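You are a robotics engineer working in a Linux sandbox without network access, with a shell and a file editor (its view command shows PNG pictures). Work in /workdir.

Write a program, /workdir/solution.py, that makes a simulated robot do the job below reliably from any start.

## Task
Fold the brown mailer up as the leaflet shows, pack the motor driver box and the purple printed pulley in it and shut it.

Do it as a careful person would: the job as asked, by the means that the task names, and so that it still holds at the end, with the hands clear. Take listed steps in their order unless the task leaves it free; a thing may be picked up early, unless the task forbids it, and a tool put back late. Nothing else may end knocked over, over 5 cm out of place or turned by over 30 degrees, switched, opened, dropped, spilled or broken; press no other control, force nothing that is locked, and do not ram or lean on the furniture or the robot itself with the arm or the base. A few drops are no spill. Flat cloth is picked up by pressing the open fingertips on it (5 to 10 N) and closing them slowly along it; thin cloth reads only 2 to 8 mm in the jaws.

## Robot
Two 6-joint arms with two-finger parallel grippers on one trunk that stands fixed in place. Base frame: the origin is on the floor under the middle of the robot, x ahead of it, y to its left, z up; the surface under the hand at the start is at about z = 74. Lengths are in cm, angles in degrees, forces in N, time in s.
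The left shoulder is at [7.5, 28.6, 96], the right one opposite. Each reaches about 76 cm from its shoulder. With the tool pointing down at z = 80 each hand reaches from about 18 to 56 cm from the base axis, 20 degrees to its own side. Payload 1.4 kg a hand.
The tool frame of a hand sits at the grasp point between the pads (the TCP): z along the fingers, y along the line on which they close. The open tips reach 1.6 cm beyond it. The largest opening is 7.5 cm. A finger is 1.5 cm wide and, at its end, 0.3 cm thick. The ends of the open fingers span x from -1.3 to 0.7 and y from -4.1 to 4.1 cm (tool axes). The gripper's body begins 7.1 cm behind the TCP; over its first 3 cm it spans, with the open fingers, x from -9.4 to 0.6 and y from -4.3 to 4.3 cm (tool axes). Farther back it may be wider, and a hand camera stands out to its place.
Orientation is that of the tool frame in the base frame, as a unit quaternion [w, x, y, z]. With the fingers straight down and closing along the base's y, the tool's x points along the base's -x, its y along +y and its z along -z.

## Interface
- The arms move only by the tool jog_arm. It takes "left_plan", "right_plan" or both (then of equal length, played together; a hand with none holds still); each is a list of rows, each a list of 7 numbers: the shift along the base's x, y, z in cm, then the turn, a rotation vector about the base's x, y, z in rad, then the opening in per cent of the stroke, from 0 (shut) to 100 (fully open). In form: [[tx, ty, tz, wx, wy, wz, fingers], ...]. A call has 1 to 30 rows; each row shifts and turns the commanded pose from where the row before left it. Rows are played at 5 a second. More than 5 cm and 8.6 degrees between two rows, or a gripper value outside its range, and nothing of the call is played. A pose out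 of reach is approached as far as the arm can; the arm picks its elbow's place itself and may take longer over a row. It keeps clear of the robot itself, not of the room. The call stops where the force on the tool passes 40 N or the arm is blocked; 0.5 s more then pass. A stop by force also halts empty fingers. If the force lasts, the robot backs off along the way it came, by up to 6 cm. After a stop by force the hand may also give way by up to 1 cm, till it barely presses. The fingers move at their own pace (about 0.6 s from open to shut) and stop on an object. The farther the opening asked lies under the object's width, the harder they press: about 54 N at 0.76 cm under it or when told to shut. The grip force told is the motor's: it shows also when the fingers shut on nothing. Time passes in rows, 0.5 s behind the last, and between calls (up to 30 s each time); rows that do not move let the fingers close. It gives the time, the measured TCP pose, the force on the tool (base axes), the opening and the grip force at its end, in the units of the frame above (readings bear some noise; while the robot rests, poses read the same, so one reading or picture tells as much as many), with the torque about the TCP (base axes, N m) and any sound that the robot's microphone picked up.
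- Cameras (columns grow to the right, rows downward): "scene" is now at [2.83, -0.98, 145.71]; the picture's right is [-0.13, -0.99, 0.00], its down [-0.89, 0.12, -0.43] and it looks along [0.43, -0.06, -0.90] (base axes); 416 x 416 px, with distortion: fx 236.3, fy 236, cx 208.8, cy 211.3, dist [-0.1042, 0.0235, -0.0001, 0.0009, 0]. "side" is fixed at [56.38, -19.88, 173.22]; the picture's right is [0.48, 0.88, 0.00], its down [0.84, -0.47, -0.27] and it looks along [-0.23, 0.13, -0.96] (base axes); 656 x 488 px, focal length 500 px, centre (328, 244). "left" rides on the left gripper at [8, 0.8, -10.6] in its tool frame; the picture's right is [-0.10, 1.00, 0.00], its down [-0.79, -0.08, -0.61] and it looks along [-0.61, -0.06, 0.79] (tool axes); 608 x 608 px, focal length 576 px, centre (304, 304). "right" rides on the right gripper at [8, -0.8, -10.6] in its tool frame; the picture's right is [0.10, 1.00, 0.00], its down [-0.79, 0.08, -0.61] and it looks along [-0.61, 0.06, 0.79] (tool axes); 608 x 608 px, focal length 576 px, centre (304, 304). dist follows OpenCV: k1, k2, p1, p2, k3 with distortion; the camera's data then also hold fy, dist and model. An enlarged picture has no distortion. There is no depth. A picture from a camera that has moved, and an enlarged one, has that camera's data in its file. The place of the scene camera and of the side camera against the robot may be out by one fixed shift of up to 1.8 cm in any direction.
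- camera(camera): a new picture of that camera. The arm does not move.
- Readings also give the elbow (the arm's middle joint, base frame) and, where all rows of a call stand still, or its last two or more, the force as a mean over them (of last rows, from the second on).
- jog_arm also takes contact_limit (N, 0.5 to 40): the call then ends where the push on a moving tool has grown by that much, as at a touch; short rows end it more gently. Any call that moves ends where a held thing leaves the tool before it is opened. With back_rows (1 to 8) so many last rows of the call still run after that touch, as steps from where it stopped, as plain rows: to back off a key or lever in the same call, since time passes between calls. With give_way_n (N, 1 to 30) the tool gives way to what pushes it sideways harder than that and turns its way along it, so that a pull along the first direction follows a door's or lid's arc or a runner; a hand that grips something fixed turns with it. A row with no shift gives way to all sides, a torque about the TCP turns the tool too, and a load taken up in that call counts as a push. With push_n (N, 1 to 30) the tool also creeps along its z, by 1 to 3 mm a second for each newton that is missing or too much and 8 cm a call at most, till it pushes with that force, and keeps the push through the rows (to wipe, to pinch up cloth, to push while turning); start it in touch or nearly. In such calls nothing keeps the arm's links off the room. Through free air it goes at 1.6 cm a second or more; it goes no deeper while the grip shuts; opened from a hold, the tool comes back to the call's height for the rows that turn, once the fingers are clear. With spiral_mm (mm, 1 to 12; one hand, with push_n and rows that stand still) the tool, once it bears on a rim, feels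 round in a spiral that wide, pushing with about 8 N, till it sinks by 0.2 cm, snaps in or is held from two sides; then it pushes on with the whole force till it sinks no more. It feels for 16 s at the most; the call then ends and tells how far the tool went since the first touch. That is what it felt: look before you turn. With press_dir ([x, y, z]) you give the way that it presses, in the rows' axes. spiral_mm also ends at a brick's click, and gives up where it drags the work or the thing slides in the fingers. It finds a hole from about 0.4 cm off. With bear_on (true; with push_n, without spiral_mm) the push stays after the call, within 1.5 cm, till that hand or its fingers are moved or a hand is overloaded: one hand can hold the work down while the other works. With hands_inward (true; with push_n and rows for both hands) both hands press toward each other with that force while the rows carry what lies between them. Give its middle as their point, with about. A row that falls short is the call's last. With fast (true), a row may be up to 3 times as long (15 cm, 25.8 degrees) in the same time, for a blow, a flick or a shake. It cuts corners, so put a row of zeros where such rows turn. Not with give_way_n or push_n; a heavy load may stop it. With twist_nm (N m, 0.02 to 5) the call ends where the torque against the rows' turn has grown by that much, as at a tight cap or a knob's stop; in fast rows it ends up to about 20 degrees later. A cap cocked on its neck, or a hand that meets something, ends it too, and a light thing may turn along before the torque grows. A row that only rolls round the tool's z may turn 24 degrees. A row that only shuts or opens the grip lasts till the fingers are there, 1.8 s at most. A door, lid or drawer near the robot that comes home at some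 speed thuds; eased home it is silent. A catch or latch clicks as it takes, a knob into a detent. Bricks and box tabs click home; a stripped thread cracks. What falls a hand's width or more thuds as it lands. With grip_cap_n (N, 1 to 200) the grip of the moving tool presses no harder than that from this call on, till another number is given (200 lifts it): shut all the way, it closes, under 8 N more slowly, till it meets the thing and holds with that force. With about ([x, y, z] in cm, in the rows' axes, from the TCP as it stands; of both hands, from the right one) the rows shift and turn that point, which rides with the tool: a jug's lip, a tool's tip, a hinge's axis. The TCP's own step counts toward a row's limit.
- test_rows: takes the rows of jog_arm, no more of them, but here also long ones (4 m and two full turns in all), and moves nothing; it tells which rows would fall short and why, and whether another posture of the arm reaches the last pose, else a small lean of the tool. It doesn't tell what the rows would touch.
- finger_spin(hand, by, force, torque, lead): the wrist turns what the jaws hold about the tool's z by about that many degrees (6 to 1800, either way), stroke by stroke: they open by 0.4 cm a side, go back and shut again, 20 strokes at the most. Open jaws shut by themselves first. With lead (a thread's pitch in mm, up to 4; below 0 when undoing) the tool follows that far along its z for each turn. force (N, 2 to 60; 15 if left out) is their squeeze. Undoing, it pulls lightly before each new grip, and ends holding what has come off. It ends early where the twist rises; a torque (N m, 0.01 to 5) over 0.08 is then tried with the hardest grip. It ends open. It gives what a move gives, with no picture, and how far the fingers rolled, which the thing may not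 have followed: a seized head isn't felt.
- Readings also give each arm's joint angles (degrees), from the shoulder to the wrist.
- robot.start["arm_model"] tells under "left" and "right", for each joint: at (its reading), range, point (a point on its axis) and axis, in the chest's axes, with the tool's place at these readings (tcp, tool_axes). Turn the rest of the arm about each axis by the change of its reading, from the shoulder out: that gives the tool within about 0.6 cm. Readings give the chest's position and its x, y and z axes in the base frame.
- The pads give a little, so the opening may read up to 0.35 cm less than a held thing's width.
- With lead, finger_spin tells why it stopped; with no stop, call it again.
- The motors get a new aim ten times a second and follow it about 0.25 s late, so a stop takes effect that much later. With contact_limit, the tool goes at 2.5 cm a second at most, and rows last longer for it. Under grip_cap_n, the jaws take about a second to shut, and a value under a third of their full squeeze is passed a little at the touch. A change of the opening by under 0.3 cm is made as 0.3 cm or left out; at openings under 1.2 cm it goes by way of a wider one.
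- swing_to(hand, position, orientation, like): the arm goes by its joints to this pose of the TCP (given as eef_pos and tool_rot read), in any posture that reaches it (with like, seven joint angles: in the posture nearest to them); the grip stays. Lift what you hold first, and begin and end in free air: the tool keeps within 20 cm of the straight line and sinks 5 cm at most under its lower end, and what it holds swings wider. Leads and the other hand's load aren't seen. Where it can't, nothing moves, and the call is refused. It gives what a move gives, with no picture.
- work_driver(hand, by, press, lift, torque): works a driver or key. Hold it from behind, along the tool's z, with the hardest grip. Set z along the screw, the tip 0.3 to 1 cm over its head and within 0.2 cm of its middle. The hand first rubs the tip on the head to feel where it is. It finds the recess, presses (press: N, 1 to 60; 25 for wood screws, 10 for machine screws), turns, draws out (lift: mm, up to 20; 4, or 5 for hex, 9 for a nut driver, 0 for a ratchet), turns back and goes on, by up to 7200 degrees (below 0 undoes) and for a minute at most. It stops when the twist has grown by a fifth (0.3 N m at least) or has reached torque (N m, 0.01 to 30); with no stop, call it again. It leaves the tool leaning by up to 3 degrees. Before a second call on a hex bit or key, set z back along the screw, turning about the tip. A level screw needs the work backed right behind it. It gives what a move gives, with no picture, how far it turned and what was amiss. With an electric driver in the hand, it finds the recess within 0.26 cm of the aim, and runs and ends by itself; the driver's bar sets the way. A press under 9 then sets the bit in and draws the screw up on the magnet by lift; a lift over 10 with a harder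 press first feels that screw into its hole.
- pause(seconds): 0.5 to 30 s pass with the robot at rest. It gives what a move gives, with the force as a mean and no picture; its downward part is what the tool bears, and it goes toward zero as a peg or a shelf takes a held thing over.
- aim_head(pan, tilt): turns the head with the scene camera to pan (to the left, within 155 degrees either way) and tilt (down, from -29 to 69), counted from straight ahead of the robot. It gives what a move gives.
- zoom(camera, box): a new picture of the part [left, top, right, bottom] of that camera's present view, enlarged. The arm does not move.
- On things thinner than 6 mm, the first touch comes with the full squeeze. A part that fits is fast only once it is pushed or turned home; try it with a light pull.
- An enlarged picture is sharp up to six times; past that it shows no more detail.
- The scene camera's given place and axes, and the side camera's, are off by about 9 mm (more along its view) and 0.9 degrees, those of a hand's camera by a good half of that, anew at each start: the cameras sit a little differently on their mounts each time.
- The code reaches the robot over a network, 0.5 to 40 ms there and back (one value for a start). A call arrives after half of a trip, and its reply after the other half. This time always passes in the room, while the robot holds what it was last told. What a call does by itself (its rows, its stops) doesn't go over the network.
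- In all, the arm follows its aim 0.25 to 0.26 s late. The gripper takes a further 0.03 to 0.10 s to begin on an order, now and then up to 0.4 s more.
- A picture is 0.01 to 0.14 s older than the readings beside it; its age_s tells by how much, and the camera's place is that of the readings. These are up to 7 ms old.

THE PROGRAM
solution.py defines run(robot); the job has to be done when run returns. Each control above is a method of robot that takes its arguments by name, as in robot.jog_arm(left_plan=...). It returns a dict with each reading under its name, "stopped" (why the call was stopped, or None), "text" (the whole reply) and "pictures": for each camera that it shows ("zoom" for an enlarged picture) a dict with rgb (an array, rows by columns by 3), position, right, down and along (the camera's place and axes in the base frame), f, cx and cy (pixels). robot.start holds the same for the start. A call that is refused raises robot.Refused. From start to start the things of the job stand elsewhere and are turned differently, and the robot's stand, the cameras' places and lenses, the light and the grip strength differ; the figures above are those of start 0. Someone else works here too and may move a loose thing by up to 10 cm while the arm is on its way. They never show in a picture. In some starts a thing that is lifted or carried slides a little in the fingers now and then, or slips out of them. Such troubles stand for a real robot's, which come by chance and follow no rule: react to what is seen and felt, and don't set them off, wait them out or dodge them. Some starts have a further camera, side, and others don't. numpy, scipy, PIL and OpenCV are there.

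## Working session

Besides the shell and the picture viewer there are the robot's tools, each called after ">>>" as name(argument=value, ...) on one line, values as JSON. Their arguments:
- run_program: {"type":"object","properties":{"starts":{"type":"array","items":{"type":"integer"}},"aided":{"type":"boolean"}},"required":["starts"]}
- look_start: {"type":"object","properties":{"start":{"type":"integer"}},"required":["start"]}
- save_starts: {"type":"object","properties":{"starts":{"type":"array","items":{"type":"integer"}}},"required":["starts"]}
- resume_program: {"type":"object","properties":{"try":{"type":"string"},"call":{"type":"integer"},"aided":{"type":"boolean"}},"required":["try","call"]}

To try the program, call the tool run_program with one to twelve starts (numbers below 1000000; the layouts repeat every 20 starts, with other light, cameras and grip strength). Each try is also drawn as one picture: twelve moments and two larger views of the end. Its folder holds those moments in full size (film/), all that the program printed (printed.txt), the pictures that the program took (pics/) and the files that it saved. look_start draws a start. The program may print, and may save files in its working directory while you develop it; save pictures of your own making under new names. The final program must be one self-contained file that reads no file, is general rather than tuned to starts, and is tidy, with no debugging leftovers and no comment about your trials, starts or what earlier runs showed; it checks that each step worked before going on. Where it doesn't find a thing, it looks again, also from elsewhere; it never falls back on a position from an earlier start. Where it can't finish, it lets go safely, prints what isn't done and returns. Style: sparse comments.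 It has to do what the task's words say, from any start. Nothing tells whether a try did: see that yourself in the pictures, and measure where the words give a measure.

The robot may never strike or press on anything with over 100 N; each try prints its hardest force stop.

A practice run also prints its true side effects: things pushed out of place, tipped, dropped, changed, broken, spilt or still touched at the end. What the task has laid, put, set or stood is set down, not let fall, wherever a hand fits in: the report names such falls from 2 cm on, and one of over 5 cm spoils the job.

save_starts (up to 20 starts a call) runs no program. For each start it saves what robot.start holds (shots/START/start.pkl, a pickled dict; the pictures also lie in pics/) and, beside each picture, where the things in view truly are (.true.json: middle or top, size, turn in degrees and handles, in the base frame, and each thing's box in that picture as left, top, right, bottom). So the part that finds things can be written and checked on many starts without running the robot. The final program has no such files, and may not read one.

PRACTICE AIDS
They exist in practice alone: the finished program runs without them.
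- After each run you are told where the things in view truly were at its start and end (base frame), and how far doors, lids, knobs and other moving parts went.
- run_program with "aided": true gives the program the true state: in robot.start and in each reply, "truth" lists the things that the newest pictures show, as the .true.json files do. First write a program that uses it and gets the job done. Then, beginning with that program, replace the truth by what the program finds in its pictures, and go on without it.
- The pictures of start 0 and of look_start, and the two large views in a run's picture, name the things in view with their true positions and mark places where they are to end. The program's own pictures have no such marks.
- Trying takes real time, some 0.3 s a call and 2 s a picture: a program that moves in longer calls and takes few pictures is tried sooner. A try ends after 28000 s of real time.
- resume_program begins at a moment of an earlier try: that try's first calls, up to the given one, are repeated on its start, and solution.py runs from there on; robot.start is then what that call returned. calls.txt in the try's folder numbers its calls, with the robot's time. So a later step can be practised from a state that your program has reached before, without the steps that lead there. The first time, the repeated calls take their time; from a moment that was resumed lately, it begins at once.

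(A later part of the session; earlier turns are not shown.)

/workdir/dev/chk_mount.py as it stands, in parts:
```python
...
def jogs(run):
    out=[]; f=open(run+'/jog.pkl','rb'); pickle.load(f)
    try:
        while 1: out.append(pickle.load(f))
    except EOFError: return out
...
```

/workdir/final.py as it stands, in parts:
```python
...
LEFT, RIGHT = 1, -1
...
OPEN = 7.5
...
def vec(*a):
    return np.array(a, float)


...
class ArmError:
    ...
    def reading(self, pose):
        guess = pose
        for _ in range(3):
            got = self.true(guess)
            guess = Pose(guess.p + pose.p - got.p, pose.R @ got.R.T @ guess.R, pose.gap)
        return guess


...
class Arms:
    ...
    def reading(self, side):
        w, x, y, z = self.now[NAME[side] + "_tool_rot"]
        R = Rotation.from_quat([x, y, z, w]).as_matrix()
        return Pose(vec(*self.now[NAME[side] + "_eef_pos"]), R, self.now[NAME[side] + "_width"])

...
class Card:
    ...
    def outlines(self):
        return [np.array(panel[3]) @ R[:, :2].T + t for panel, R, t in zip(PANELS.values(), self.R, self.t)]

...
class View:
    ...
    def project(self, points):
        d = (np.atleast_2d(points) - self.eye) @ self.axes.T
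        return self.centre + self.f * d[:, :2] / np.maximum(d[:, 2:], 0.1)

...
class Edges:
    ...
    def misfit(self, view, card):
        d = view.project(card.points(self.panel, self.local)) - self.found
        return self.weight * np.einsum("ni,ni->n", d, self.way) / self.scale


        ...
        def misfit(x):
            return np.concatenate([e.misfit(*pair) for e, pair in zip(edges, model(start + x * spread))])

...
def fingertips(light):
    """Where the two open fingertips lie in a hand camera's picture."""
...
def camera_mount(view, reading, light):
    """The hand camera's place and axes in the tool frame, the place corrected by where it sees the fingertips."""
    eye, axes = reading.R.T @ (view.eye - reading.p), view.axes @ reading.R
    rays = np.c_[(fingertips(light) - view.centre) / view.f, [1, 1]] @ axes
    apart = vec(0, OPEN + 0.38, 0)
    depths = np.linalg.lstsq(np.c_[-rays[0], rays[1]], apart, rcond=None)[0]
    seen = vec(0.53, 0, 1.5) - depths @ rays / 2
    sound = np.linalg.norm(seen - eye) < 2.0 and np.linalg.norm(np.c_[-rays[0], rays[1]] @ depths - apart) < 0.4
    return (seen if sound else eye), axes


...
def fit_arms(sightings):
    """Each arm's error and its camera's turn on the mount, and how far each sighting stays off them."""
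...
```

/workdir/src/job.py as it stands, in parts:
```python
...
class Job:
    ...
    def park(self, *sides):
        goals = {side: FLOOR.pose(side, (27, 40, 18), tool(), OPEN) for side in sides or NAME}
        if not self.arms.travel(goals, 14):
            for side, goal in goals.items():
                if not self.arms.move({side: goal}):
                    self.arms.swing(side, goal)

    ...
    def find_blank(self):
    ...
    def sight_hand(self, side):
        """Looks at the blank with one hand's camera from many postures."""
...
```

```bash
cd /workdir && cat src/core.py
```

```text
import copy
import re
from collections import namedtuple

import cv2
import numpy as np
from scipy.optimize import least_squares
from scipy.spatial.transform import Rotation

LEFT, RIGHT = 1, -1
NAME = {LEFT: "left", RIGHT: "right"}
X, Y, Z = np.eye(3)
MIRROR = np.diag([1.0, -1.0, 1.0])
OPEN = 7.5
TABLE = 74.0
STIFFNESS = np.array([80.0, 75, 80, 15, 11, 11])
LOWEST, HIGHEST = np.array([(-148, -88, 14, -88, 2, -118), (173, 118, 175, 88, 178, 118)])

Pose = namedtuple("Pose", "p R gap")


class Failed(Exception):
    pass


def vec(*a):
    return np.array(a, float)


def rot(axis, degrees):
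    return cv2.Rodrigues(axis * np.radians(degrees))[0]


def turn_between(a, b):
    return Rotation.from_matrix(b @ a.T).as_rotvec()


def cos(degrees):
    return np.cos(np.radians(degrees))


def sin(degrees):
    return np.sin(np.radians(degrees))


def tool(heading=0, tilt=0, pitch=0):
    """Fingers down, their slanted side toward `heading`; the wrist leans to the +y finger (tilt) and to the camera (pitch)."""
    return rot(Z, heading) @ rot(X, -tilt) @ rot(Y, -pitch) @ np.diag([-1.0, 1.0, -1.0])


def blend(a, b, t):
    R = Rotation.from_rotvec(turn_between(a.R, b.R) * t).as_matrix() @ a.R
    return Pose(a.p + (b.p - a.p) * t, R, a.gap + (b.gap - a.gap) * t)


def rows_between(a, b, step, turn):
    return max(np.linalg.norm(b.p - a.p) / step, np.degrees(np.linalg.norm(turn_between(a.R, b.R))) / turn)


def shifted(pose, by):
    return pose._replace(p=pose.p + by)


def carried(pose, frame):
    return Pose(frame.p + frame.R @ pose.p, frame.R @ pose.R, pose.gap)


def relative(pose, frame):
    return Pose(frame.R.T @ (pose.p - frame.p), frame.R.T @ pose.R, pose.gap)


def mirrored(pose):
    return Pose(MIRROR @ pose.p, MIRROR @ pose.R @ MIRROR, pose.gap)


def joints(side, pose):
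    """The joint angles that reach a pose (as the right arm's), and how far it lies beyond the arm's length."""
    p, R, _ = mirrored(pose) if side == LEFT else pose
    w = p - R @ vec(4.42, 0, 16.63) - vec(6, -30, 96)
    q1 = np.degrees(np.arctan2(w[1], w[0]))
    R1 = rot(Z, q1)
    z = R1.T @ R[:, 2]
    b = np.degrees(np.arctan2(z[0], z[2])) % 360
    q5 = 90 - np.degrees(np.arcsin(z[1]))
    w = R1.T @ w - vec(2 + 7.4 * sin(b), 0, 7.4 * cos(b))
    upper, fore = 26.4, np.hypot(24.5, 6)
    c = (w @ w - upper ** 2 - fore ** 2) / (2 * upper * fore)
    e = np.arccos(np.clip(c, -1, 1))
    q2 = np.degrees(np.arctan2(w[0], w[2]) - np.arctan2(fore * np.sin(e), upper + fore * np.cos(e)))
    q3 = np.degrees(e + np.arctan2(6, 24.5))
    M = (R1 @ rot(Y, b) @ rot(X, q5 - 90)).T @ R
    return vec(q1, q2, q3, b - q2 - q3, q5, np.degrees(np.arctan2(M[1, 0], M[0, 0]))), max(abs(c) - 1, 0)


def joint_room(side, pose):
    """Degrees left to the nearest joint limit at this pose; negative where it is out of reach."""
    q, beyond = joints(side, pose)
    return min((q - LOWEST).min(), (HIGHEST - q).min()) - 100 * beyond


def stand_room(side, pose):
    """Centimetres left between the hand and the robot's stand."""
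    balls = np.array([(9, 0.8 * side, -11.4, 3.2), (0, pose.gap / 2, 1.6, 2.5), (0, -pose.gap / 2, 1.6, 2.5), (-4.4, 0, -16.6, 4)]
                     + [(x, y, z, 5.7) for x in (-6.5, -2.1) for y in (-2.8, 2.8) for z in (-7.1, -10)])
    off = (balls[:, :3] @ pose.R.T + pose.p)[:, ::2] - (14.9, 84.8)
    return (np.linalg.norm(np.maximum(off, 0), axis=1) + np.minimum(off.max(1), 0) - balls[:, 3]).min()


def chain(q):
    """The right arm at these angles: the tool's pose, and each joint's place and axis."""
    R, p, places, axes = np.eye(3), vec(6, -30, 96), [], []
    for angle, axis, link in zip(q - vec(0, 0, 0, 0, 90, 0), (Z, Y, Y, Y, X, Z),
                                 ((2, 0, 0), (0, 0, 26.4), (-6, 0, 24.5), (0, 0, 7.4), (0, 0, 0), (4.42, 0, 16.63))):
        places.append(p)
        axes.append(R @ axis)
        R = R @ rot(axis, angle)
        p = p + R @ vec(*link)
    return Pose(p, R, 0.0), np.array(places), np.array(axes)


def eased(side, pose):
    """The pose, turned about the fingertips as far as the wrist's limits ask."""
    for _ in range(8):
        q = joints(side, pose)[0]
        excess = np.clip(np.clip(q, LOWEST, HIGHEST) - q, -10, 10)[3:]
        if np.abs(excess).max() < 0.1:
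            break
        turn = rot(excess @ chain(q)[2][3:] @ (-MIRROR if side == LEFT else np.eye(3)), 0.6)
        pose = Pose(pose.p + 1.6 * (pose.R - turn @ pose.R)[:, 2], turn @ pose.R, pose.gap)
    return pose


def arm_shapes(side, pose):
    """An arm at this pose of its tool, as rounded convex parts: (corners, radius)."""
    at, axes = (a @ (MIRROR if side == LEFT else np.eye(3)) for a in chain(joints(side, pose)[0])[1:])
    half = pose.gap / 2
    hand = [([(x, s * (half + y), z) for z, back, thick in ((1.6, -0.6, 0.3), (-7.1, -8.4, 2.1)) for x in (back, 0.65) for y in (0, thick)], 0.1)
            for s in NAME]
    hand += [([(x, y, z) for x in (-8.9, 0.1) for y in (-4.2, 4.2) for z in (-7.6, -10)], 0.7), ([(-4.4, 0, -10), (-4.4, 0, -17)], 3.8),
             ([(9, 0.8 * side, -11.4)], 2.2), ([(9, 0.8 * side, -13), (-1, 0, -13)], 1.2)]
    return ([(np.array(corners) @ pose.R.T + pose.p, radius) for corners, radius in hand]
            + [(at[i:i + 2], radius) for i, radius in ((1, 4.5), (2, 4.5), (3, 3.8))] + [(at[4] - np.outer((0, 6), axes[4]), 3.8)])


def weight_torques(q):
    hand, at, axes = chain(q)
    masses = vec(0, 1.3, 1.0, 0.45, 0.4, 0.7)
    centres = np.array([at[0], *(at[1:4] + at[2:5]) / 2, at[4] + hand.R @ vec(0, 0, 4), at[4] + hand.R @ vec(3, 0, 9)])
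    return vec(*(np.cross(centres[j:] - at[j], -0.0981 * masses[j:, None] * Z).sum(0) @ axes[j] for j in range(6)))


def pushing(side, pose, force):
    """The aim at which the soft joints make the fingertips, standing at `pose`, push with this force."""
    hand, at, axes = chain(q := joints(side, pose)[0])
    force = MIRROR @ force if side == LEFT else force
    torques = np.einsum("ij,ij->i", np.cross(hand.p + 1.6 * hand.R[:, 2] - at, force), axes) / 100
    bent = chain(q + np.degrees(torques / STIFFNESS))[0]
    if side == LEFT:
        hand, bent = mirrored(hand), mirrored(bent)
    return Pose(pose.p + bent.p - hand.p, bent.R @ hand.R.T @ pose.R, pose.gap)


class ArmError:
    """How a hand's true pose differs from its reading: the joints' offsets, their sag, and the world frame's own error."""

    def __init__(self, side, offsets=np.zeros(6), sag=np.zeros(6), frame=np.zeros(4)):
        self.side, self.offsets, self.sag, self.frame = side, offsets, sag, frame

    def true(self, reading, q=None, torques=None):
        q = joints(self.side, reading)[0] if q is None else q
        torques = weight_torques(q) if torques is None else torques
        plain, bent = chain(q)[0], chain(q + self.offsets + self.sag * torques)[0]
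        if self.side == LEFT:
            plain, bent = mirrored(plain), mirrored(bent)
        G = rot(Z, self.frame[3])
        p = G @ (reading.p + bent.p - plain.p - 35 * X) + 35 * X + self.frame[:3]
        return Pose(p, G @ bent.R @ plain.R.T @ reading.R, reading.gap)

    def reading(self, pose):
        guess = pose
        for _ in range(3):
            got = self.true(guess)
            guess = Pose(guess.p + pose.p - got.p, pose.R @ got.R.T @ guess.R, pose.gap)
        return guess


class Place:
    """A frame on the table: u ahead, v to the left. Poses are written for the left hand and mirrored for the right."""

    def __init__(self, x, y, yaw):
        self.origin, self.yaw, self.R = vec(x, y, TABLE), yaw, rot(Z, yaw)

    def point(self, u, v, z=0.0):
        return self.origin + self.R @ vec(u, v, z)

    def local(self, p):
        return self.R.T @ (p - self.origin)

    def pose(self, side, at, R, gap=0.0, ref=(0, 0, 1.6), force=None):
        """The pose that puts the tool's point `ref` at `at`, pushing with `force`."""
        pose = Pose(vec(*at) - R @ vec(*ref), R, gap)
        p, R, _ = mirrored(pose) if side == RIGHT else pose
        pose = Pose(self.origin + self.R @ p, self.R @ R, gap)
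        return pose if force is None else pushing(side, pose, self.R @ (vec(*force) * vec(1, side, 1)))


class Arms:
    """Moves the hands in true poses; `sent` is the same aim as the motors count it."""

    def __init__(self, robot):
        self.robot, self.now, self.clicks = robot, robot.start, 0
        self.sent = {side: self.reading(side) for side in NAME}
        self.set_errors({side: ArmError(side) for side in NAME})

    def set_errors(self, errors):
        self.error = errors
        self.aim = {side: errors[side].true(self.sent[side]) for side in NAME}

    def reading(self, side):
        w, x, y, z = self.now[NAME[side] + "_tool_rot"]
        R = Rotation.from_quat([x, y, z, w]).as_matrix()
        return Pose(vec(*self.now[NAME[side] + "_eef_pos"]), R, self.now[NAME[side] + "_width"])

    def read(self, side):
        return self.error[side].true(self.reading(side))

    def lag(self, side):
        return self.read(side).p - self.aim[side].p

    def move(self, goals, step=4.0, turn=7.5, rest=0, hitches=20, **options):
        """Takes each hand through its poses, past snaps out of its grip and slight lacks of reach; False if it can't."""
        goals = {side: [g] if isinstance(g, Pose) else list(g) for side, g in goals.items()}
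        paths = {side: [self.aim[side]] for side in goals}
        for k in range(max(map(len, goals.values()))):
            legs = {side: (paths[side][-1], g[min(k, len(g) - 1)]) for side, g in goals.items()}
            n = max(1, int(np.ceil(max(rows_between(a, b, step, turn) for a, b in legs.values()) - 1e-6)))
            for side, (a, b) in legs.items():
                paths[side] += [blend(a, b, i / n) for i in range(1, n + 1)]
        paths = {side: path[1:] + [path[-1]] * rest for side, path in paths.items()}
        for i in range(0, len(next(iter(paths.values()))), 30):
            before = dict(self.aim)
            short_row = self.play({side: path[i:i + 30] for side, path in paths.items()}, options)
            if self.now["stopped"]:
                snapped = re.search(r"row (\d+).*held thing left", self.now["stopped"])
                remaining = snapped and {**before, **{side: path[i + int(snapped[1]) - 1:] for side, path in paths.items()}}
            elif short_row:
                near = all(rows_between(self.aim[side], path[i + short_row - 1], 3, 10) < 1 for side, path in paths.items())
                remaining = near and {side: path[i + short_row:] or self.aim[side] for side, path in paths.items()}
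            else:
                continue
            return bool(remaining and hitches) and self.move(remaining, hitches=hitches - 1, **options)
        return True

    def play(self, paths, options):
        """Sends one call and notes where the motors aim after it; gives the row that fell short, if one did."""
        sent = {side: [self.sent[side]] for side in paths}
        for side, path in paths.items():
            for pose in path:
                last, pose = sent[side][-1], eased(side, self.error[side].reading(pose))
                sent[side].append(blend(last, pose, 1 / max(rows_between(last, pose, 4.9, 8.5), 1))._replace(gap=pose.gap))
        plans = {NAME[side] + "_plan": [[*map(float, b.p - a.p), *map(float, turn_between(a.R, b.R)),
                                         float(np.clip(100 * b.gap / OPEN, 0, 100))] for a, b in zip(path, path[1:])]
                 for side, path in sent.items()}
        self.now = self.robot.jog_arm(**plans, **options)
        self.clicks += "".join(re.findall("heard:.*", self.now["text"])).count("click")
        lacks = {side: re.search(NAME[side] + r" hand out of reach.*row (\d+).*short by ([\d.]+) cm and ([\d.]+)", self.now["text"])
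                 for side in paths}
        row = max(int(lack[1]) if lack else 0 for lack in lacks.values())
        for side, path in paths.items():
            self.aim[side], self.sent[side] = path[row - 1], sent[side][row or -1]
            if lacks[side]:
                last, asked = sent[side][row - 1:row + 1]
                share = (float(lacks[side][2]) / 4.9 + float(lacks[side][3]) / 8.5) / (rows_between(last, asked, 4.9, np.inf)
                                                                                       + rows_between(last, asked, np.inf, 8.5) + 1e-6)
                self.assume(side, blend(asked, last, min(share, 1)))
        if self.now["stopped"]:
            self.start_afresh()
        return row

    def assume(self, side, sent):
        self.sent[side] = sent._replace(gap=self.sent[side].gap)
        self.aim[side] = self.error[side].true(self.sent[side])

    def start_afresh(self):
        """After a stop the motors aim at where the hands are."""
        for side in NAME:
            self.assume(side, self.reading(side))

    def swing(self, side, pose):
        """Goes to a pose by the joints, into the posture that the arm had at the start."""
        p, R, _ = self.error[side].reading(pose)
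        self.now = self.robot.swing_to(hand=NAME[side], position=p.tolist(), orientation=np.roll(Rotation.from_matrix(R).as_quat(), 1).tolist(),
                                       like=list(self.robot.start[NAME[side] + "_joint angles"]))
        self.start_afresh()

    def grip(self, side, gap, rest=2, **options):
        return self.move({side: self.aim[side]._replace(gap=gap)}, rest=rest, **options)

    def travel(self, goals, height=12.0):
        """Up, across and down to each pose."""
        paths = {}
        for side, goal in goals.items():
            z, here = max(TABLE + height, goal.p[2]), self.aim[side]
            paths[side] = [here._replace(p=vec(*here.p[:2], max(here.p[2], z))), goal._replace(p=vec(*goal.p[:2], z)), goal]
        return self.move(paths, step=4.4)
```

```bash
cd /workdir/dev && cat > replay.py <<'EOF'
import sys,os,glob,json,pickle,builtins
sys.path[:0]=['/workdir/src']
builtins.note=lambda *a:None
from job import *
import eyes as E
np.set_printoptions(precision=2, suppress=True, linewidth=220)
def load(f):
    j=json.load(open(f[:-4]+'.json')); p={k:(np.array(v) if isinstance(v,list) else v) for k,v in j.items()}
    p['rgb']=cv2.imread(f)[:,:,::-1].copy(); return p
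class Replay:
    Refused=Exception
    def __init__(s,d):
        f=open(d+'/jog.pkl','rb'); s.start=pickle.load(f); s.jogs=[]
        while True:
            try: s.jogs.append(pickle.load(f)[2])
            except EOFError: break
        s.pics=[g for g in sorted(glob.glob(d+'/pics/*.png')) if not os.path.basename(g).startswith('000')]; s.last=s.start
    def jog_arm(s,**k): s.last=s.jogs.pop(0); return s.last
    def aim_head(s,**k): return s.last
    def camera(s,camera): g=s.pics.pop(0); assert camera in g,(camera,g); return {'pictures':{camera:load(g)}}
    def zoom(s,**k): g=s.pics.pop(0); assert 'zoom' in g,g; return {'pictures':{'zoom':load(g)}}
EOF
cat ../runs/128_start253/pics/010_left.json | tr -d ' \n' | cut -c1-500; echo; sed -n 1,60p ../src/view.py
```

```text
{"position":[23.73,8.66,103.48],"right":[-0.1483,0.9885,-0.0293],"down":[0.9071,0.1478,0.3943],"along":[0.3941,0.0319,-0.9185],"f":575.9,"cx":304.0,"cy":304.0,"age_s":0.116}

from card import *


class View:
    """A picture without distortion, with the place of its camera."""

    def __init__(self, picture, gains=1.0):
        self.f, self.centre = picture["f"], vec(picture["cx"], picture["cy"]) - 0.5
        self.eye = vec(*picture["position"])
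        u, _, vt = np.linalg.svd(np.array([picture["right"], picture["down"], picture["along"]], float))
        self.axes = u @ vt
        self.rgb = cv2.GaussianBlur(np.asarray(picture["rgb"], np.float32), (0, 0), 0.9)
        self.hidden = np.zeros(self.rgb.shape[:2], np.uint8)
        self.tint(gains)

    def tint(self, gains):
        self.rgb = self.rgb * gains
        r, g, b = np.moveaxis(self.rgb, -1, 0)
        brown = np.clip(((r - b) / (r + 20) - 0.1) / 0.18, 0, 1)
        self.brown = brown * np.clip((0.11 - np.abs((g - b - 0.6 * (r - b)) / (r + 20) + 0.025)) / 0.04, 0, 1)
        self.light, self.likely = np.log(r + g + 30), self.brown

    def table_colours(self):
        """Samples from the middle of the table."""
        rows, columns = np.indices(self.hidden.shape)[:, ::8, ::8].reshape(2, -1)
        x, y, _ = self.on_plane(np.c_[columns, rows], TABLE).T
        return self.rgb[rows, columns][(abs(x - 36) < 16) & (abs(y) < 32)]

    def moved(self, shift, turn):
        other = copy.copy(self)
        other.eye, other.axes = self.eye + shift, self.axes @ Rotation.from_rotvec(turn).as_matrix().T
        return other

    def project(self, points):
        d = (np.atleast_2d(points) - self.eye) @ self.axes.T
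        return self.centre + self.f * d[:, :2] / np.maximum(d[:, 2:], 0.1)

    def on_plane(self, pixels, z):
        pixels = np.atleast_2d(pixels)
        d = np.c_[(pixels - self.centre) / self.f, np.ones(len(pixels))] @ self.axes
        return self.eye + d * ((z - self.eye[2]) / d[:, 2:])

    def scale(self, points):
        """Pixels to the centimetre at these points."""
        return self.f / np.maximum((np.atleast_2d(points) - self.eye) @ self.axes[2], 1.0)

    def overhead(self, image, middle, n, cell):
        """An image of this view as it lies on the level plane through `middle`: rows along x, columns along y."""
        grid = np.mgrid[-n:n + 1, -n:n + 1, :1].reshape(3, -1).T * cell + middle
        pixels = self.project(grid).reshape(2 * n + 1, -1, 2)
        return (sample(image, pixels) * self.holds(pixels)).astype(np.float32)

    def outline(self, card):
        shape = np.zeros_like(self.hidden)
        for outline in card.outlines():
            cv2.fillPoly(shape, [np.round(self.project(outline) * 16).astype(np.int32)], 1, shift=4)
        return shape > 0

    def discount(self, hands, backdrop):
        """Marks what tells nothing of the card: what the arms and the robot's beam cover, and what is brown without it."""
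```

```bash
cd /workdir/dev && cat > cal4.py <<'EOF'
from replay import *
import job as J
def gather(d):
    r=Replay(d); j=Job(r); j.park(); j.find_blank(); shots={}
    orig=J.Sighting
    class S(orig):
        def __init__(s,side,reading,view,card,mount): super().__init__(side,reading,view,card,mount); s.view=view; s.mount=mount
    J.Sighting=S
    s=j.sight_hand(LEFT)+j.sight_hand(RIGHT); J.Sighting=orig
    return j,s
if __name__=='__main__':
    j,S=gather(sys.argv[1])
    arms,m=fit_arms(S)
    print(arms[LEFT][0].frame,[ (a.offsets,a.sag,np.degrees(t)) for a,t in arms.values()])
    ims=[]
    for s in S:
        f=s.misfit(*arms[s.side]); w=s.weight@f
        print(s.side,s.q.round(0),f[:3],np.degrees(f[3:]),'|w|%.1f'%np.linalg.norm(w))
        im=np.clip(s.view.rgb,0,255).astype(np.uint8)[:,:,::-1].copy()
        for o in j.card.outlines(): cv2.polylines(im,[np.round(s.view.project(o)).astype(np.int32)],True,(0,255,0),1)
        ims.append(cv2.resize(im,(280,280),interpolation=cv2.INTER_AREA))
    while len(ims)%6: ims.append(0*ims[0])
    cv2.imwrite('/workdir/v/a.png',np.vstack([np.hstack(ims[i:i+6]) for i in range(0,len(ims),6)]))
EOF
python3 cal4.py ../runs/128_start253
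```

```text
[-0.62 -0.98 -0.78 -0.81] [(array([ 0.3 , -1.27, -0.46,  3.54,  0.44, -1.99]), array([0.1 , 0.1 , 0.08, 0.79, 0.26, 0.63]), array([0.22, 0.32, 0.55])), (array([ 2.03,  0.84,  0.95, -0.56,  0.44,  7.59]), array([ 0.1 , -0.07,  0.22,  0.67, -0.83,  0.64]), array([ 0.22,  0.47, -7.6 ]))]
1 [31. 25. 92. 73. 80. 44.] [-0.11 -0.08 -0.08] [-0.   -0.52  0.17] |w|1.4
1 [ 27.  21. 118.  39.  72.  41.] [-0.22 -0.1   0.01] [ 0.65  0.27 -0.41] |w|2.9
1 [41. 27. 95. 58. 90. 10.] [-0.01 -0.19 -0.01] [ 0.19 -0.12  0.6 ] |w|2.6
1 [ 46.  27. 100.  45.  86. -29.] [ 0.09 -0.02  0.01] [0.39 0.34 0.15] |w|1.8
1 [ 41.  19. 126.  10.  73. -31.] [-0.09 -0.01  0.1 ] [ 0.42 -0.06 -0.32] |w|2.1
1 [ 65.  36.  93.  47. 110. -12.] [ 0.11 -0.01 -0.12] [ 0.7   0.29 -0.04] |w|2.7
1 [ 53.  51.  54.  66.  86. -22.] [ 0.06 -0.09 -0.01] [ 0.33 -0.25 -0.18] |w|1.3
1 [ 27.  26. 100.  41.  73.  14.] [-0.12 -0.17  0.11] [ 0.48 -0.41  0.01] |w|2.5
1 [ 27.  24. 119.   9.  89.  45.] [-0.02  0.14  0.19] [ 0.42 -0.61  0.06] |w|3.3
1 [ 21.  37.  88.  68.  63. -20.] [ 0.   -0.16  0.14] [-0.21 -0.02  0.53] |w|3.1
-1 [20. 36. 77. 82. 88.  6.] [-0.24 -0.62 -0.44] [ 0.76 -0.26 -0.1 ] |w|4.8
-1 [14. 36. 94. 60. 75. -3.] [ 0.04  0.11 -0.29] [ 0.18 -0.62 -0.05] |w|1.9
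-1 [ -2.  43. 101.  52.  47. -23.] [0.21 0.8  0.3 ] [ 0.21 -0.97 -0.75] |w|8.9
-1 [ 28.  27.  96.  58.  90. -30.] [-0.06  0.01 -0.29] [ 0.08 -0.31 -0.37] |w|2.6
-1 [ 33.  23. 106.  49.  81. -70.] [-0.42  0.1  -0.07] [-0.27 -0.1  -0.15] |w|3.8
-1 [ 23.  24. 116.  35.  60. -80.] [-0.41  0.67  0.34] [-0.33 -0.8  -0.02] |w|7.3
-1 [ 54.  11. 131.  22. 102. -52.] [ 0.47  0.39 -0.5 ] [-0.6   0.03  0.09] |w|7.0
-1 [ 54.  28.  91.  62. 100. -80.] [-0.16 -0.59 -0.58] [-0.51  0.92 -0.23] |w|7.5
-1 [ 49.  31.  87.  55.  82. -55.] [-0.11  0.17 -0.14] [-0.86 -0.32  0.58] |w|3.4
-1 [ 19.  40.  76.  63.  68. -24.] [-0.03  0.27  0.09] [-0.19 -1.02 -0.13] |w|4.2
-1 [ 17.  35. 101.  22.  72.  10.] [ 1.17 -0.05 -0.01] [-0.65 -0.93 -0.29] |w|10.2
```

View /workdir/v/a.png

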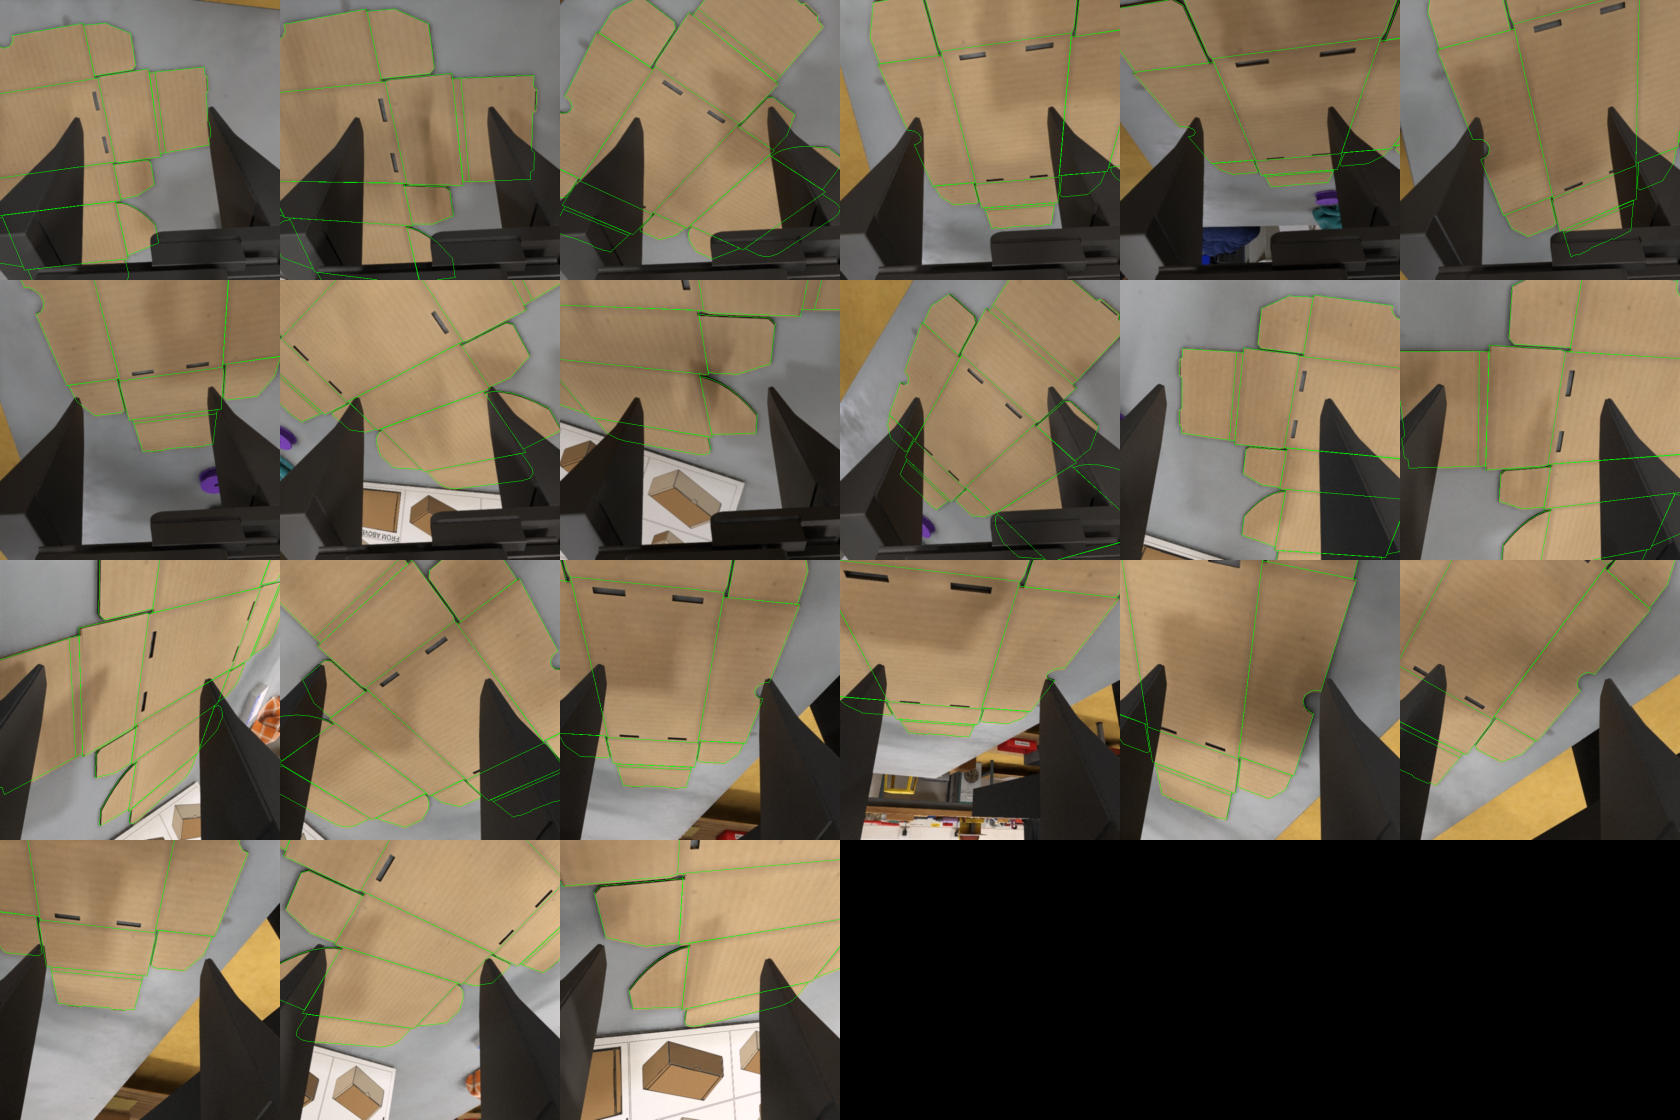

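```bash
cd /workdir/dev && cat > cal5.py <<'EOF'
from cal4 import *
import job as J
out=[]
def cm(view,reading,light):
    eye, axes = reading.R.T @ (view.eye - reading.p), view.axes @ reading.R
    t=fingertips(light)
    rays = np.c_[(t - view.centre) / view.f, [1, 1]] @ axes
    apart = vec(0, OPEN + 0.38, 0)
    depths = np.linalg.lstsq(np.c_[-rays[0], rays[1]], apart, rcond=None)[0]
    seen = vec(0.53, 0, 1.5) - depths @ rays / 2
    print('eye',eye,'seen',seen,'d%.2f'%np.linalg.norm(seen-eye),'res',np.c_[-rays[0], rays[1]] @ depths - apart,'tips',t.ravel(),depths)
    im=cv2.cvtColor(cv2.normalize(light,None,0,255,cv2.NORM_MINMAX).astype(np.uint8),cv2.COLOR_GRAY2BGR)
    for p in t: cv2.circle(im,tuple(map(int,p)),5,(0,0,255),1)
    out.append(im)
    return E.camera_mount(view,reading,light)
J.camera_mount=cm
gather(sys.argv[1]); cv2.imwrite('/workdir/v/a.png',np.hstack(out))
EOF
python3 cal5.py ../runs/128_start253; sed -n 1,40p chk_mount2.py
```

```text
eye [  7.93   0.91 -10.26] seen [  8.78   0.64 -11.56] d1.57 res [-0.02 -0.   -0.01] tips [165.88 260.33 459.71 237.24] [15.63 15.15]
eye [  7.89  -0.87 -10.71] seen [ 7.15  0.01 -8.99] d2.07 res [-0. -0. -0.] tips [ 85.62 231.44 453.32 262.52] [12.09 12.56]
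from chk_mount import *
import os
for run in sorted(glob.glob('/workdir/runs/09[078]_*')+glob.glob('/workdir/runs/088_*')):
    out=[]
    for side in NAME:
        n=NAME[side]; fs=[f for f in sorted(glob.glob(f'{run}/pics/0[0-4]?_{n}.png')) if '000_' not in f][:12]
        if not fs: continue
        V=[View(load(f)) for f in fs]; t=fingertips(np.max([v.light for v in V],0))
        axes=np.array([(-0.1*side,1,0),(-.79,-.08*side,-.61),(-.61,-.06*side,.79)]); u,_,vt=np.linalg.svd(axes); axes=u@vt
        rays=np.c_[(t-V[0].centre)/V[0].f,[1,1]]@axes; apart=vec(0,7.88,0); d=np.linalg.lstsq(np.c_[-rays[0],rays[1]],apart,rcond=None)[0]
        seen=vec(.53,0,1.5)-d@rays/2
        out.append(f'{np.round(seen-(8,.8*side,-10.6),1)} {np.linalg.norm(np.c_[-rays[0],rays[1]]@d-apart):.2f}')
    print(os.path.basename(run)[4:],*out)
```

View /workdir/v/a.png

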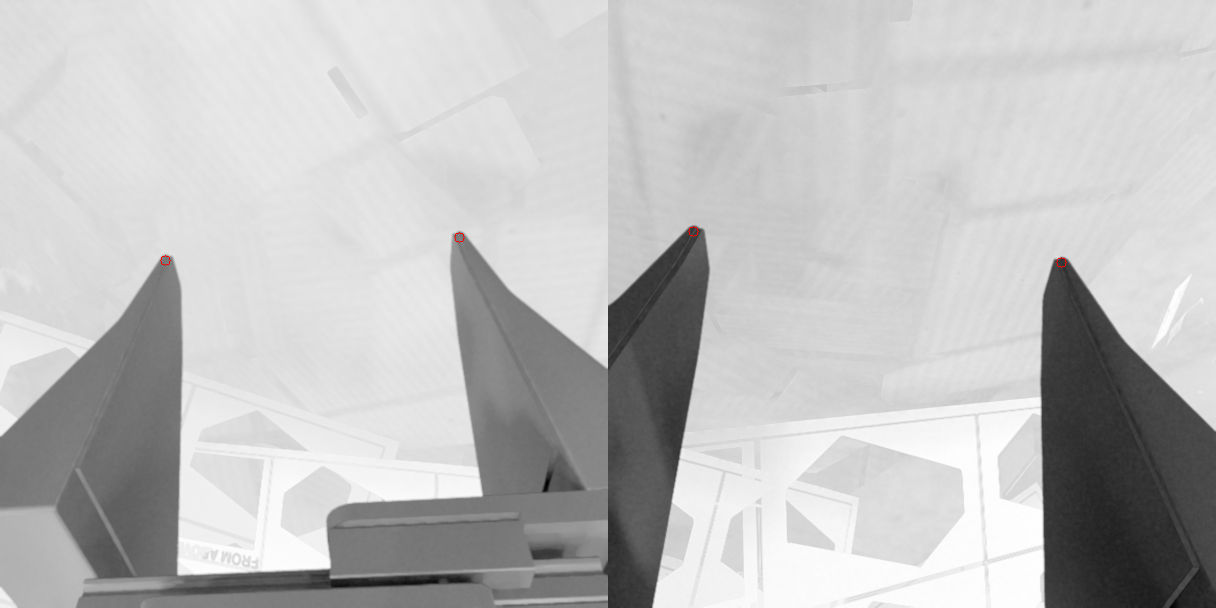

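```bash
cd /workdir && cp final.py dev/final_run127.py && sed -i 's/sound = np.linalg.norm(seen - eye) < 2.0 and/sound = np.linalg.norm(seen - eye) < 3.5 and/' src/eyes.py && cd dev && python3 cal4.py ../runs/128_start253 | cut -c1-250 | sed -n '1p;12,22p' && python3 build.py && cd .. && diff dev/final_run127.py final.py; cp final.py solution.py
```

```text
[-0.83 -1.1  -0.24 -1.09] [(array([-0.02, -0.36, -0.23,  2.7 ,  0.45, -2.03]), array([0.1 , 0.08, 0.09, 0.73, 0.18, 0.64]), array([0.22, 0.27, 0.55])), (array([ 0.94, -1.18,  0.69,  1.03,  0.68, -0.93]), array([ 0.1 ,  0.05,  0.12,  0.74, -0.09,  0.6
-1 [20. 36. 77. 82. 88.  6.] [-0.13 -0.08 -0.08] [ 0.34 -0.24 -0.02] |w|1.1
-1 [14. 36. 94. 60. 75. -3.] [-0.07  0.14  0.01] [-0.08 -0.26  0.02] |w|1.2
-1 [ -2.  43. 101.  52.  47. -23.] [-0.05  0.1   0.09] [ 0.22 -0.13 -0.49] |w|2.4
-1 [ 28.  27.  96.  58.  90. -30.] [-0.09  0.11 -0.02] [-0.05 -0.35 -0.34] |w|1.8
-1 [ 33.  23. 106.  49.  81. -70.] [ 0.01 -0.01  0.07] [-0.26  0.1  -0.15] |w|1.1
-1 [ 23.  24. 116.  35.  60. -80.] [0.02 0.08 0.16] [-0.19 -0.07  0.06] |w|1.5
-1 [ 54.  11. 131.  22. 102. -52.] [ 0.12  0.12 -0.13] [-0.42  0.07  0.2 ] |w|2.5
-1 [ 54.  28.  91.  62. 100. -80.] [ 0.13  0.09 -0.26] [-0.3   0.6  -0.12] |w|1.6
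-1 [ 49.  31.  87.  55.  82. -55.] [ 0.08  0.1  -0.  ] [-0.81 -0.2   0.59] |w|2.5
-1 [ 19.  40.  76.  63.  68. -24.] [-0.12  0.05  0.1 ] [-0.21 -0.62 -0.05] |w|2.3
-1 [ 17.  35. 101.  22.  72.  10.] [ 0.01 -0.04 -0.08] [-0.26 -0.31 -0.07] |w|1.3
lines 1850 longest 147 unused ['run']
twice []
637c637
<     sound = np.linalg.norm(seen - eye) < 2.0 and np.linalg.norm(np.c_[-rays[0], rays[1]] @ depths - apart) < 0.4
---
>     sound = np.linalg.norm(seen - eye) < 3.5 and np.linalg.norm(np.c_[-rays[0], rays[1]] @ depths - apart) < 0.4
```

>>> run_program(starts=[253,270,271,272,273,274,275,276,277,278,279,280], aided=false)

```text
start 253: the program ran to its end; ended at 620 s after 422 calls; force stops 0; side effects: none; picture: runs/129_start253/film.png
truly, at the start (base frame, cm): brown mailer middle [36.7, -3.3, 74.1], turned -75.0 degrees; motor driver box middle [48.5, 26.4, 74.9], turned -156.0 degrees; brown mailer inside top [37.1, -3.2, 74.3], turned -75.0 degrees; purple printed pulley middle [49.4, -30.6, 74.8], turned 177.0 degrees; teal t-shirt middle [61.9, -47.0, 77.5], its own corners (two of the hem, then the upper outer ends) [[53.8, -46.6, 74.2], [61.4, -44.7, 74.1], [63.5, -56.9, 74.1], [55.8, -39.7, 74.3]], the middle of its top edge [71.1, -52.3, 74.2], 17% lying open; brown mailer right inner wall middle [41.5, -21.5, 74.1], turned to 0.0 degrees (shut 90.0, open 0.0); brown mailer left inner wall middle [32.0, 14.9, 74.1], turned to 0.0 degrees (shut 90.0, open 0.0); napkin middle [59.6, 48.8, 76.2], its own corners [[49.9, 50.8, 75.0], [54.1, 40.5, 74.1], [56.6, 41.9, 74.1], [70.3, 58.3, 74.1]], 23% lying open; brown mailer right wall top middle [40.7, -18.4, 74.1], turned to 0.0 degrees (shut 90.0, open 0.0); brown mailer right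 front ear middle [31.7, -16.4, 74.1], turned to -0.0 degrees (shut 90.0, open 0.0); brown mailer left wall top middle [32.8, 11.8, 74.1], turned to 0.0 degrees (shut 90.0, open 0.0); brown mailer right outer wall middle [39.8, -15.2, 74.1], turned to -0.0 degrees (shut 90.0, open 0.0)
truly, at the end (base frame, cm): brown mailer middle [36.0, -0.1, 74.1], turned -90.0 degrees; motor driver box middle [36.8, 3.6, 75.2], turned 178.0 degrees; brown mailer inside top [36.4, 0.0, 74.3], turned -90.0 degrees; purple printed pulley middle [36.3, -3.6, 75.1], turned 178.0 degrees; brown mailer left wall top middle [36.0, 9.0, 80.1], turned to 81.9 degrees (shut 90.0, open 0.0); brown mailer right wall top middle [36.0, -9.1, 80.1], turned to 85.0 degrees (shut 90.0, open 0.0); brown mailer left front ear middle [32.9, 8.9, 77.0], turned to 89.5 degrees (shut 90.0, open 0.0); brown mailer left outer wall middle [36.0, 9.3, 77.1], turned to 89.6 degrees (shut 90.0, open 0.0); brown mailer right front ear middle [33.0, -9.1, 77.0], turned to 89.5 degrees (shut 90.0, open 0.0); brown mailer right outer wall middle [36.0, -9.4, 77.1], turned to 89.5 degrees (shut 90.0, open 0.0); brown mailer left inner wall middle [36.0, 8.6, 77.2], turned to 97.3 degrees (shut 90.0, open 0.0); brown mailer left lid wing middle [36.1, 8.2, 77.7], turned to 89.0 degrees (shut 90.0, open 0.0); brown mailer right inner wall middle [36.0, -8.7, 77.2], turned to 94.2 degrees (shut 90.0, open 0.0); brown mailer left back ear middle [38.9, 9.0, 76.9], turned to 89.5 degrees (shut 90.0, open 0.0); brown mailer right lid wing middle [36.1, -8.3, 77.7], turned to 89.0 degrees (shut 90.0, open 0.0); brown mailer right back ear middle [39.0, -9.0, 76.9], turned to 89.5 degrees (shut 90.0, open 0.0)
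truly, parts that move: brown mailer right inner wall turns from 90 (shut) to 0 (open) degrees: 0 at the start, 0 to 107.1 on the way, 94.2 at the end; brown mailer left inner wall turns from 90 (shut) to 0 (open) degrees: 0 at the start, 0 to 112.4 on the way, 97.3 at the end; brown mailer right wall top turns from 90 (shut) to 0 (open) degrees: 0 at the start, 0 to 99.6 on the way, 85 at the end; brown mailer right front ear turns from 90 (shut) to 0 (open) degrees: -0 at the start, -0 to 161 on the way, 89.5 at the end; brown mailer left wall top turns from 90 (shut) to 0 (open) degrees: 0 at the start, -0.2 to 99.6 on the way, 81.9 at the end; brown mailer right outer wall turns from 90 (shut) to 0 (open) degrees: -0 at the start, -0.4 to 90.4 on the way, 89.5 at the end; brown mailer left outer wall turns from 90 (shut) to 0 (open) degrees: -0 at the start, -0 to 90.4 on the way, 89.6 at the end; brown mailer left back ear turns from 90 (shut) to 0 (open) degrees: 0 at the start, -50.2 to 156.5 on the way, 89.5 at the end
The mailer is folded, packed and shut.

start 270: the program ran to its end; ended at 574 s after 398 calls; force stops 0; side effects: none; picture: runs/129_start270/film.png
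truly, at the start (base frame, cm): brown mailer middle [23.6, -8.5, 74.1], turned -93.0 degrees; motor driver box middle [36.0, 23.1, 74.9], turned -75.0 degrees; brown mailer inside top [24.0, -8.5, 74.3], turned -93.0 degrees; purple printed pulley middle [39.0, -37.5, 74.8], turned -175.0 degrees; brown mailer left wall top middle [24.3, 7.1, 74.1], turned to 0.0 degrees (shut 90.0, open 0.0); brown mailer left outer wall middle [24.1, 3.8, 74.1], turned to -0.0 degrees (shut 90.0, open 0.0); brown mailer left inner wall middle [24.4, 10.3, 74.1], turned to 0.0 degrees (shut 90.0, open 0.0); brown mailer left back ear middle [32.3, 2.5, 74.1], turned to 0.0 degrees (shut 90.0, open 0.0); brown mailer left front ear middle [15.9, 3.3, 74.1], turned to -0.0 degrees (shut 90.0, open 0.0); brown mailer left lid wing middle [40.6, 1.1, 74.1], turned to 0.0 degrees (shut 90.0, open 0.0); brown mailer back wall middle [31.9, -8.8, 74.1], turned to -0.0 degrees (shut 90.0, open 0.0); brown mailer front wall middle [15.3, -8.1, 74.1], turned to 0.0 degrees (shut 90.0, open 0.0); brown mailer lid middle [40.1, -9.2, 74.1], turned to -0.0 degrees (shut 90.0, open 0.0); teal t-shirt middle [51.9, -57.0, 77.5], its own corners (two of the hem, then the upper outer ends) [[43.8, -56.6, 74.2], [51.4, -54.7, 74.1], [53.5, -66.9, 74.1], [45.8, -49.7, 74.3]], the middle of its top edge [61.1, -62.3, 74.2], 17% lying open; brown mailer tuck flap middle [47.9, -9.6, 74.1], turned to -0.0 degrees (shut 90.0, open 0.0); brown mailer right back ear middle [31.3, -20.2, 74.1], turned to 0.0 degrees (shut 90.0, open 0.0)
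truly, at the end (base frame, cm): brown mailer middle [34.6, -0.6, 74.1], turned -91.0 degrees; brown mailer inside top [35.0, -0.6, 74.3], turned -91.0 degrees; purple printed pulley middle [34.7, -4.3, 75.1], turned -161.0 degrees; napkin middle [49.6, 38.8, 76.2], its own corners [[39.9, 40.8, 75.0], [44.1, 30.5, 74.1], [46.6, 31.9, 74.1], [60.3, 48.3, 74.1]], 23% lying open; brown mailer left wall top middle [34.8, 8.4, 80.1], turned to 81.3 degrees (shut 90.0, open 0.0); teal t-shirt middle [51.9, -57.0, 77.5], its own corners (two of the hem, then the upper outer ends) [[43.8, -56.6, 74.2], [51.4, -54.7, 74.1], [53.5, -66.9, 74.1], [45.8, -49.7, 74.3]], the middle of its top edge [61.1, -62.3, 74.2], 17% lying open; brown mailer right wall top middle [34.4, -9.6, 80.1], turned to 81.3 degrees (shut 90.0, open 0.0); brown mailer left front ear middle [31.7, 8.5, 77.0], turned to 89.5 degrees (shut 90.0, open 0.0); brown mailer left outer wall middle [34.8, 8.8, 77.1], turned to 89.6 degrees (shut 90.0, open 0.0); brown mailer left inner wall middle [34.8, 8.1, 77.3], turned to 97.9 degrees (shut 90.0, open 0.0); brown mailer right outer wall middle [34.4, -9.9, 77.1], turned to 89.6 degrees (shut 90.0, open 0.0); brown mailer left lid wing middle [34.9, 7.6, 77.7], turned to 89.0 degrees (shut 90.0, open 0.0); brown mailer left back ear middle [37.8, 8.4, 76.9], turned to 89.5 degrees (shut 90.0, open 0.0); brown mailer right inner wall middle [34.4, -9.3, 77.3], turned to 98.7 degrees (shut 90.0, open 0.0); brown mailer right lid wing middle [34.5, -8.9, 77.7], turned to 88.2 degrees (shut 90.0, open 0.0); brown mailer right back ear middle [37.4, -9.7, 76.9], turned to 89.5 degrees (shut 90.0, open 0.0)
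truly, parts that move: brown mailer left wall top turns from 90 (shut) to 0 (open) degrees: 0 at the start, -0.2 to 99.5 on the way, 81.3 at the end; brown mailer left outer wall turns from 90 (shut) to 0 (open) degrees: -0 at the start, -0 to 90.4 on the way, 89.6 at the end; brown mailer left inner wall turns from 90 (shut) to 0 (open) degrees: 0 at the start, 0 to 108.3 on the way, 97.9 at the end; brown mailer left back ear turns from 90 (shut) to 0 (open) degrees: 0 at the start, -48.6 to 156.3 on the way, 89.5 at the end; brown mailer left front ear turns from 90 (shut) to 0 (open) degrees: -0 at the start, -0 to 165.3 on the way, 89.5 at the end; brown mailer left lid wing turns from 90 (shut) to 0 (open) degrees: 0 at the start, -0.9 to 167.1 on the way, 89 at the end; brown mailer back wall turns from 90 (shut) to 0 (open) degrees: -0 at the start, -0 to 155.3 on the way, 91.2 at the end; brown mailer front wall turns from 90 (shut) to 0 (open) degrees: 0 at the start, 0 to 89.9 on the way, 89.3 at the end
The mailer is folded, packed and shut.

start 271: the program ran to its end; ended at 543 s after 387 calls; force stops 0; side effects: none; picture: runs/129_start271/film.png
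truly, at the start (base frame, cm): brown mailer middle [36.9, -3.9, 74.1], turned -88.0 degrees; motor driver box middle [46.5, 21.1, 74.9], turned -7.0 degrees; brown mailer inside top [37.3, -3.9, 74.3], turned -88.0 degrees; purple printed pulley middle [51.3, -31.1, 74.8], turned 153.0 degrees; brown mailer left front ear middle [28.4, 7.2, 74.1], turned to -0.0 degrees (shut 90.0, open 0.0); brown mailer left outer wall middle [36.6, 8.4, 74.1], turned to -0.0 degrees (shut 90.0, open 0.0); brown mailer front wall middle [28.6, -4.2, 74.1], turned to 0.0 degrees (shut 90.0, open 0.0); brown mailer left wall top middle [36.5, 11.7, 74.1], turned to 0.0 degrees (shut 90.0, open 0.0); brown mailer left inner wall middle [36.4, 14.9, 74.1], turned to 0.0 degrees (shut 90.0, open 0.0); brown mailer left back ear middle [44.8, 7.7, 74.1], turned to 0.0 degrees (shut 90.0, open 0.0); brown mailer back wall middle [45.3, -3.7, 74.1], turned to -0.0 degrees (shut 90.0, open 0.0); brown mailer right front ear middle [29.1, -15.5, 74.1], turned to -0.0 degrees (shut 90.0, open 0.0); brown mailer right outer wall middle [37.3, -16.2, 74.1], turned to -0.0 degrees (shut 90.0, open 0.0); brown mailer left lid wing middle [53.2, 7.0, 74.1], turned to 0.0 degrees (shut 90.0, open 0.0); brown mailer right wall top middle [37.4, -19.5, 74.1], turned to 0.0 degrees (shut 90.0, open 0.0); brown mailer right back ear middle [45.5, -15.0, 74.1], turned to 0.0 degrees (shut 90.0, open 0.0)
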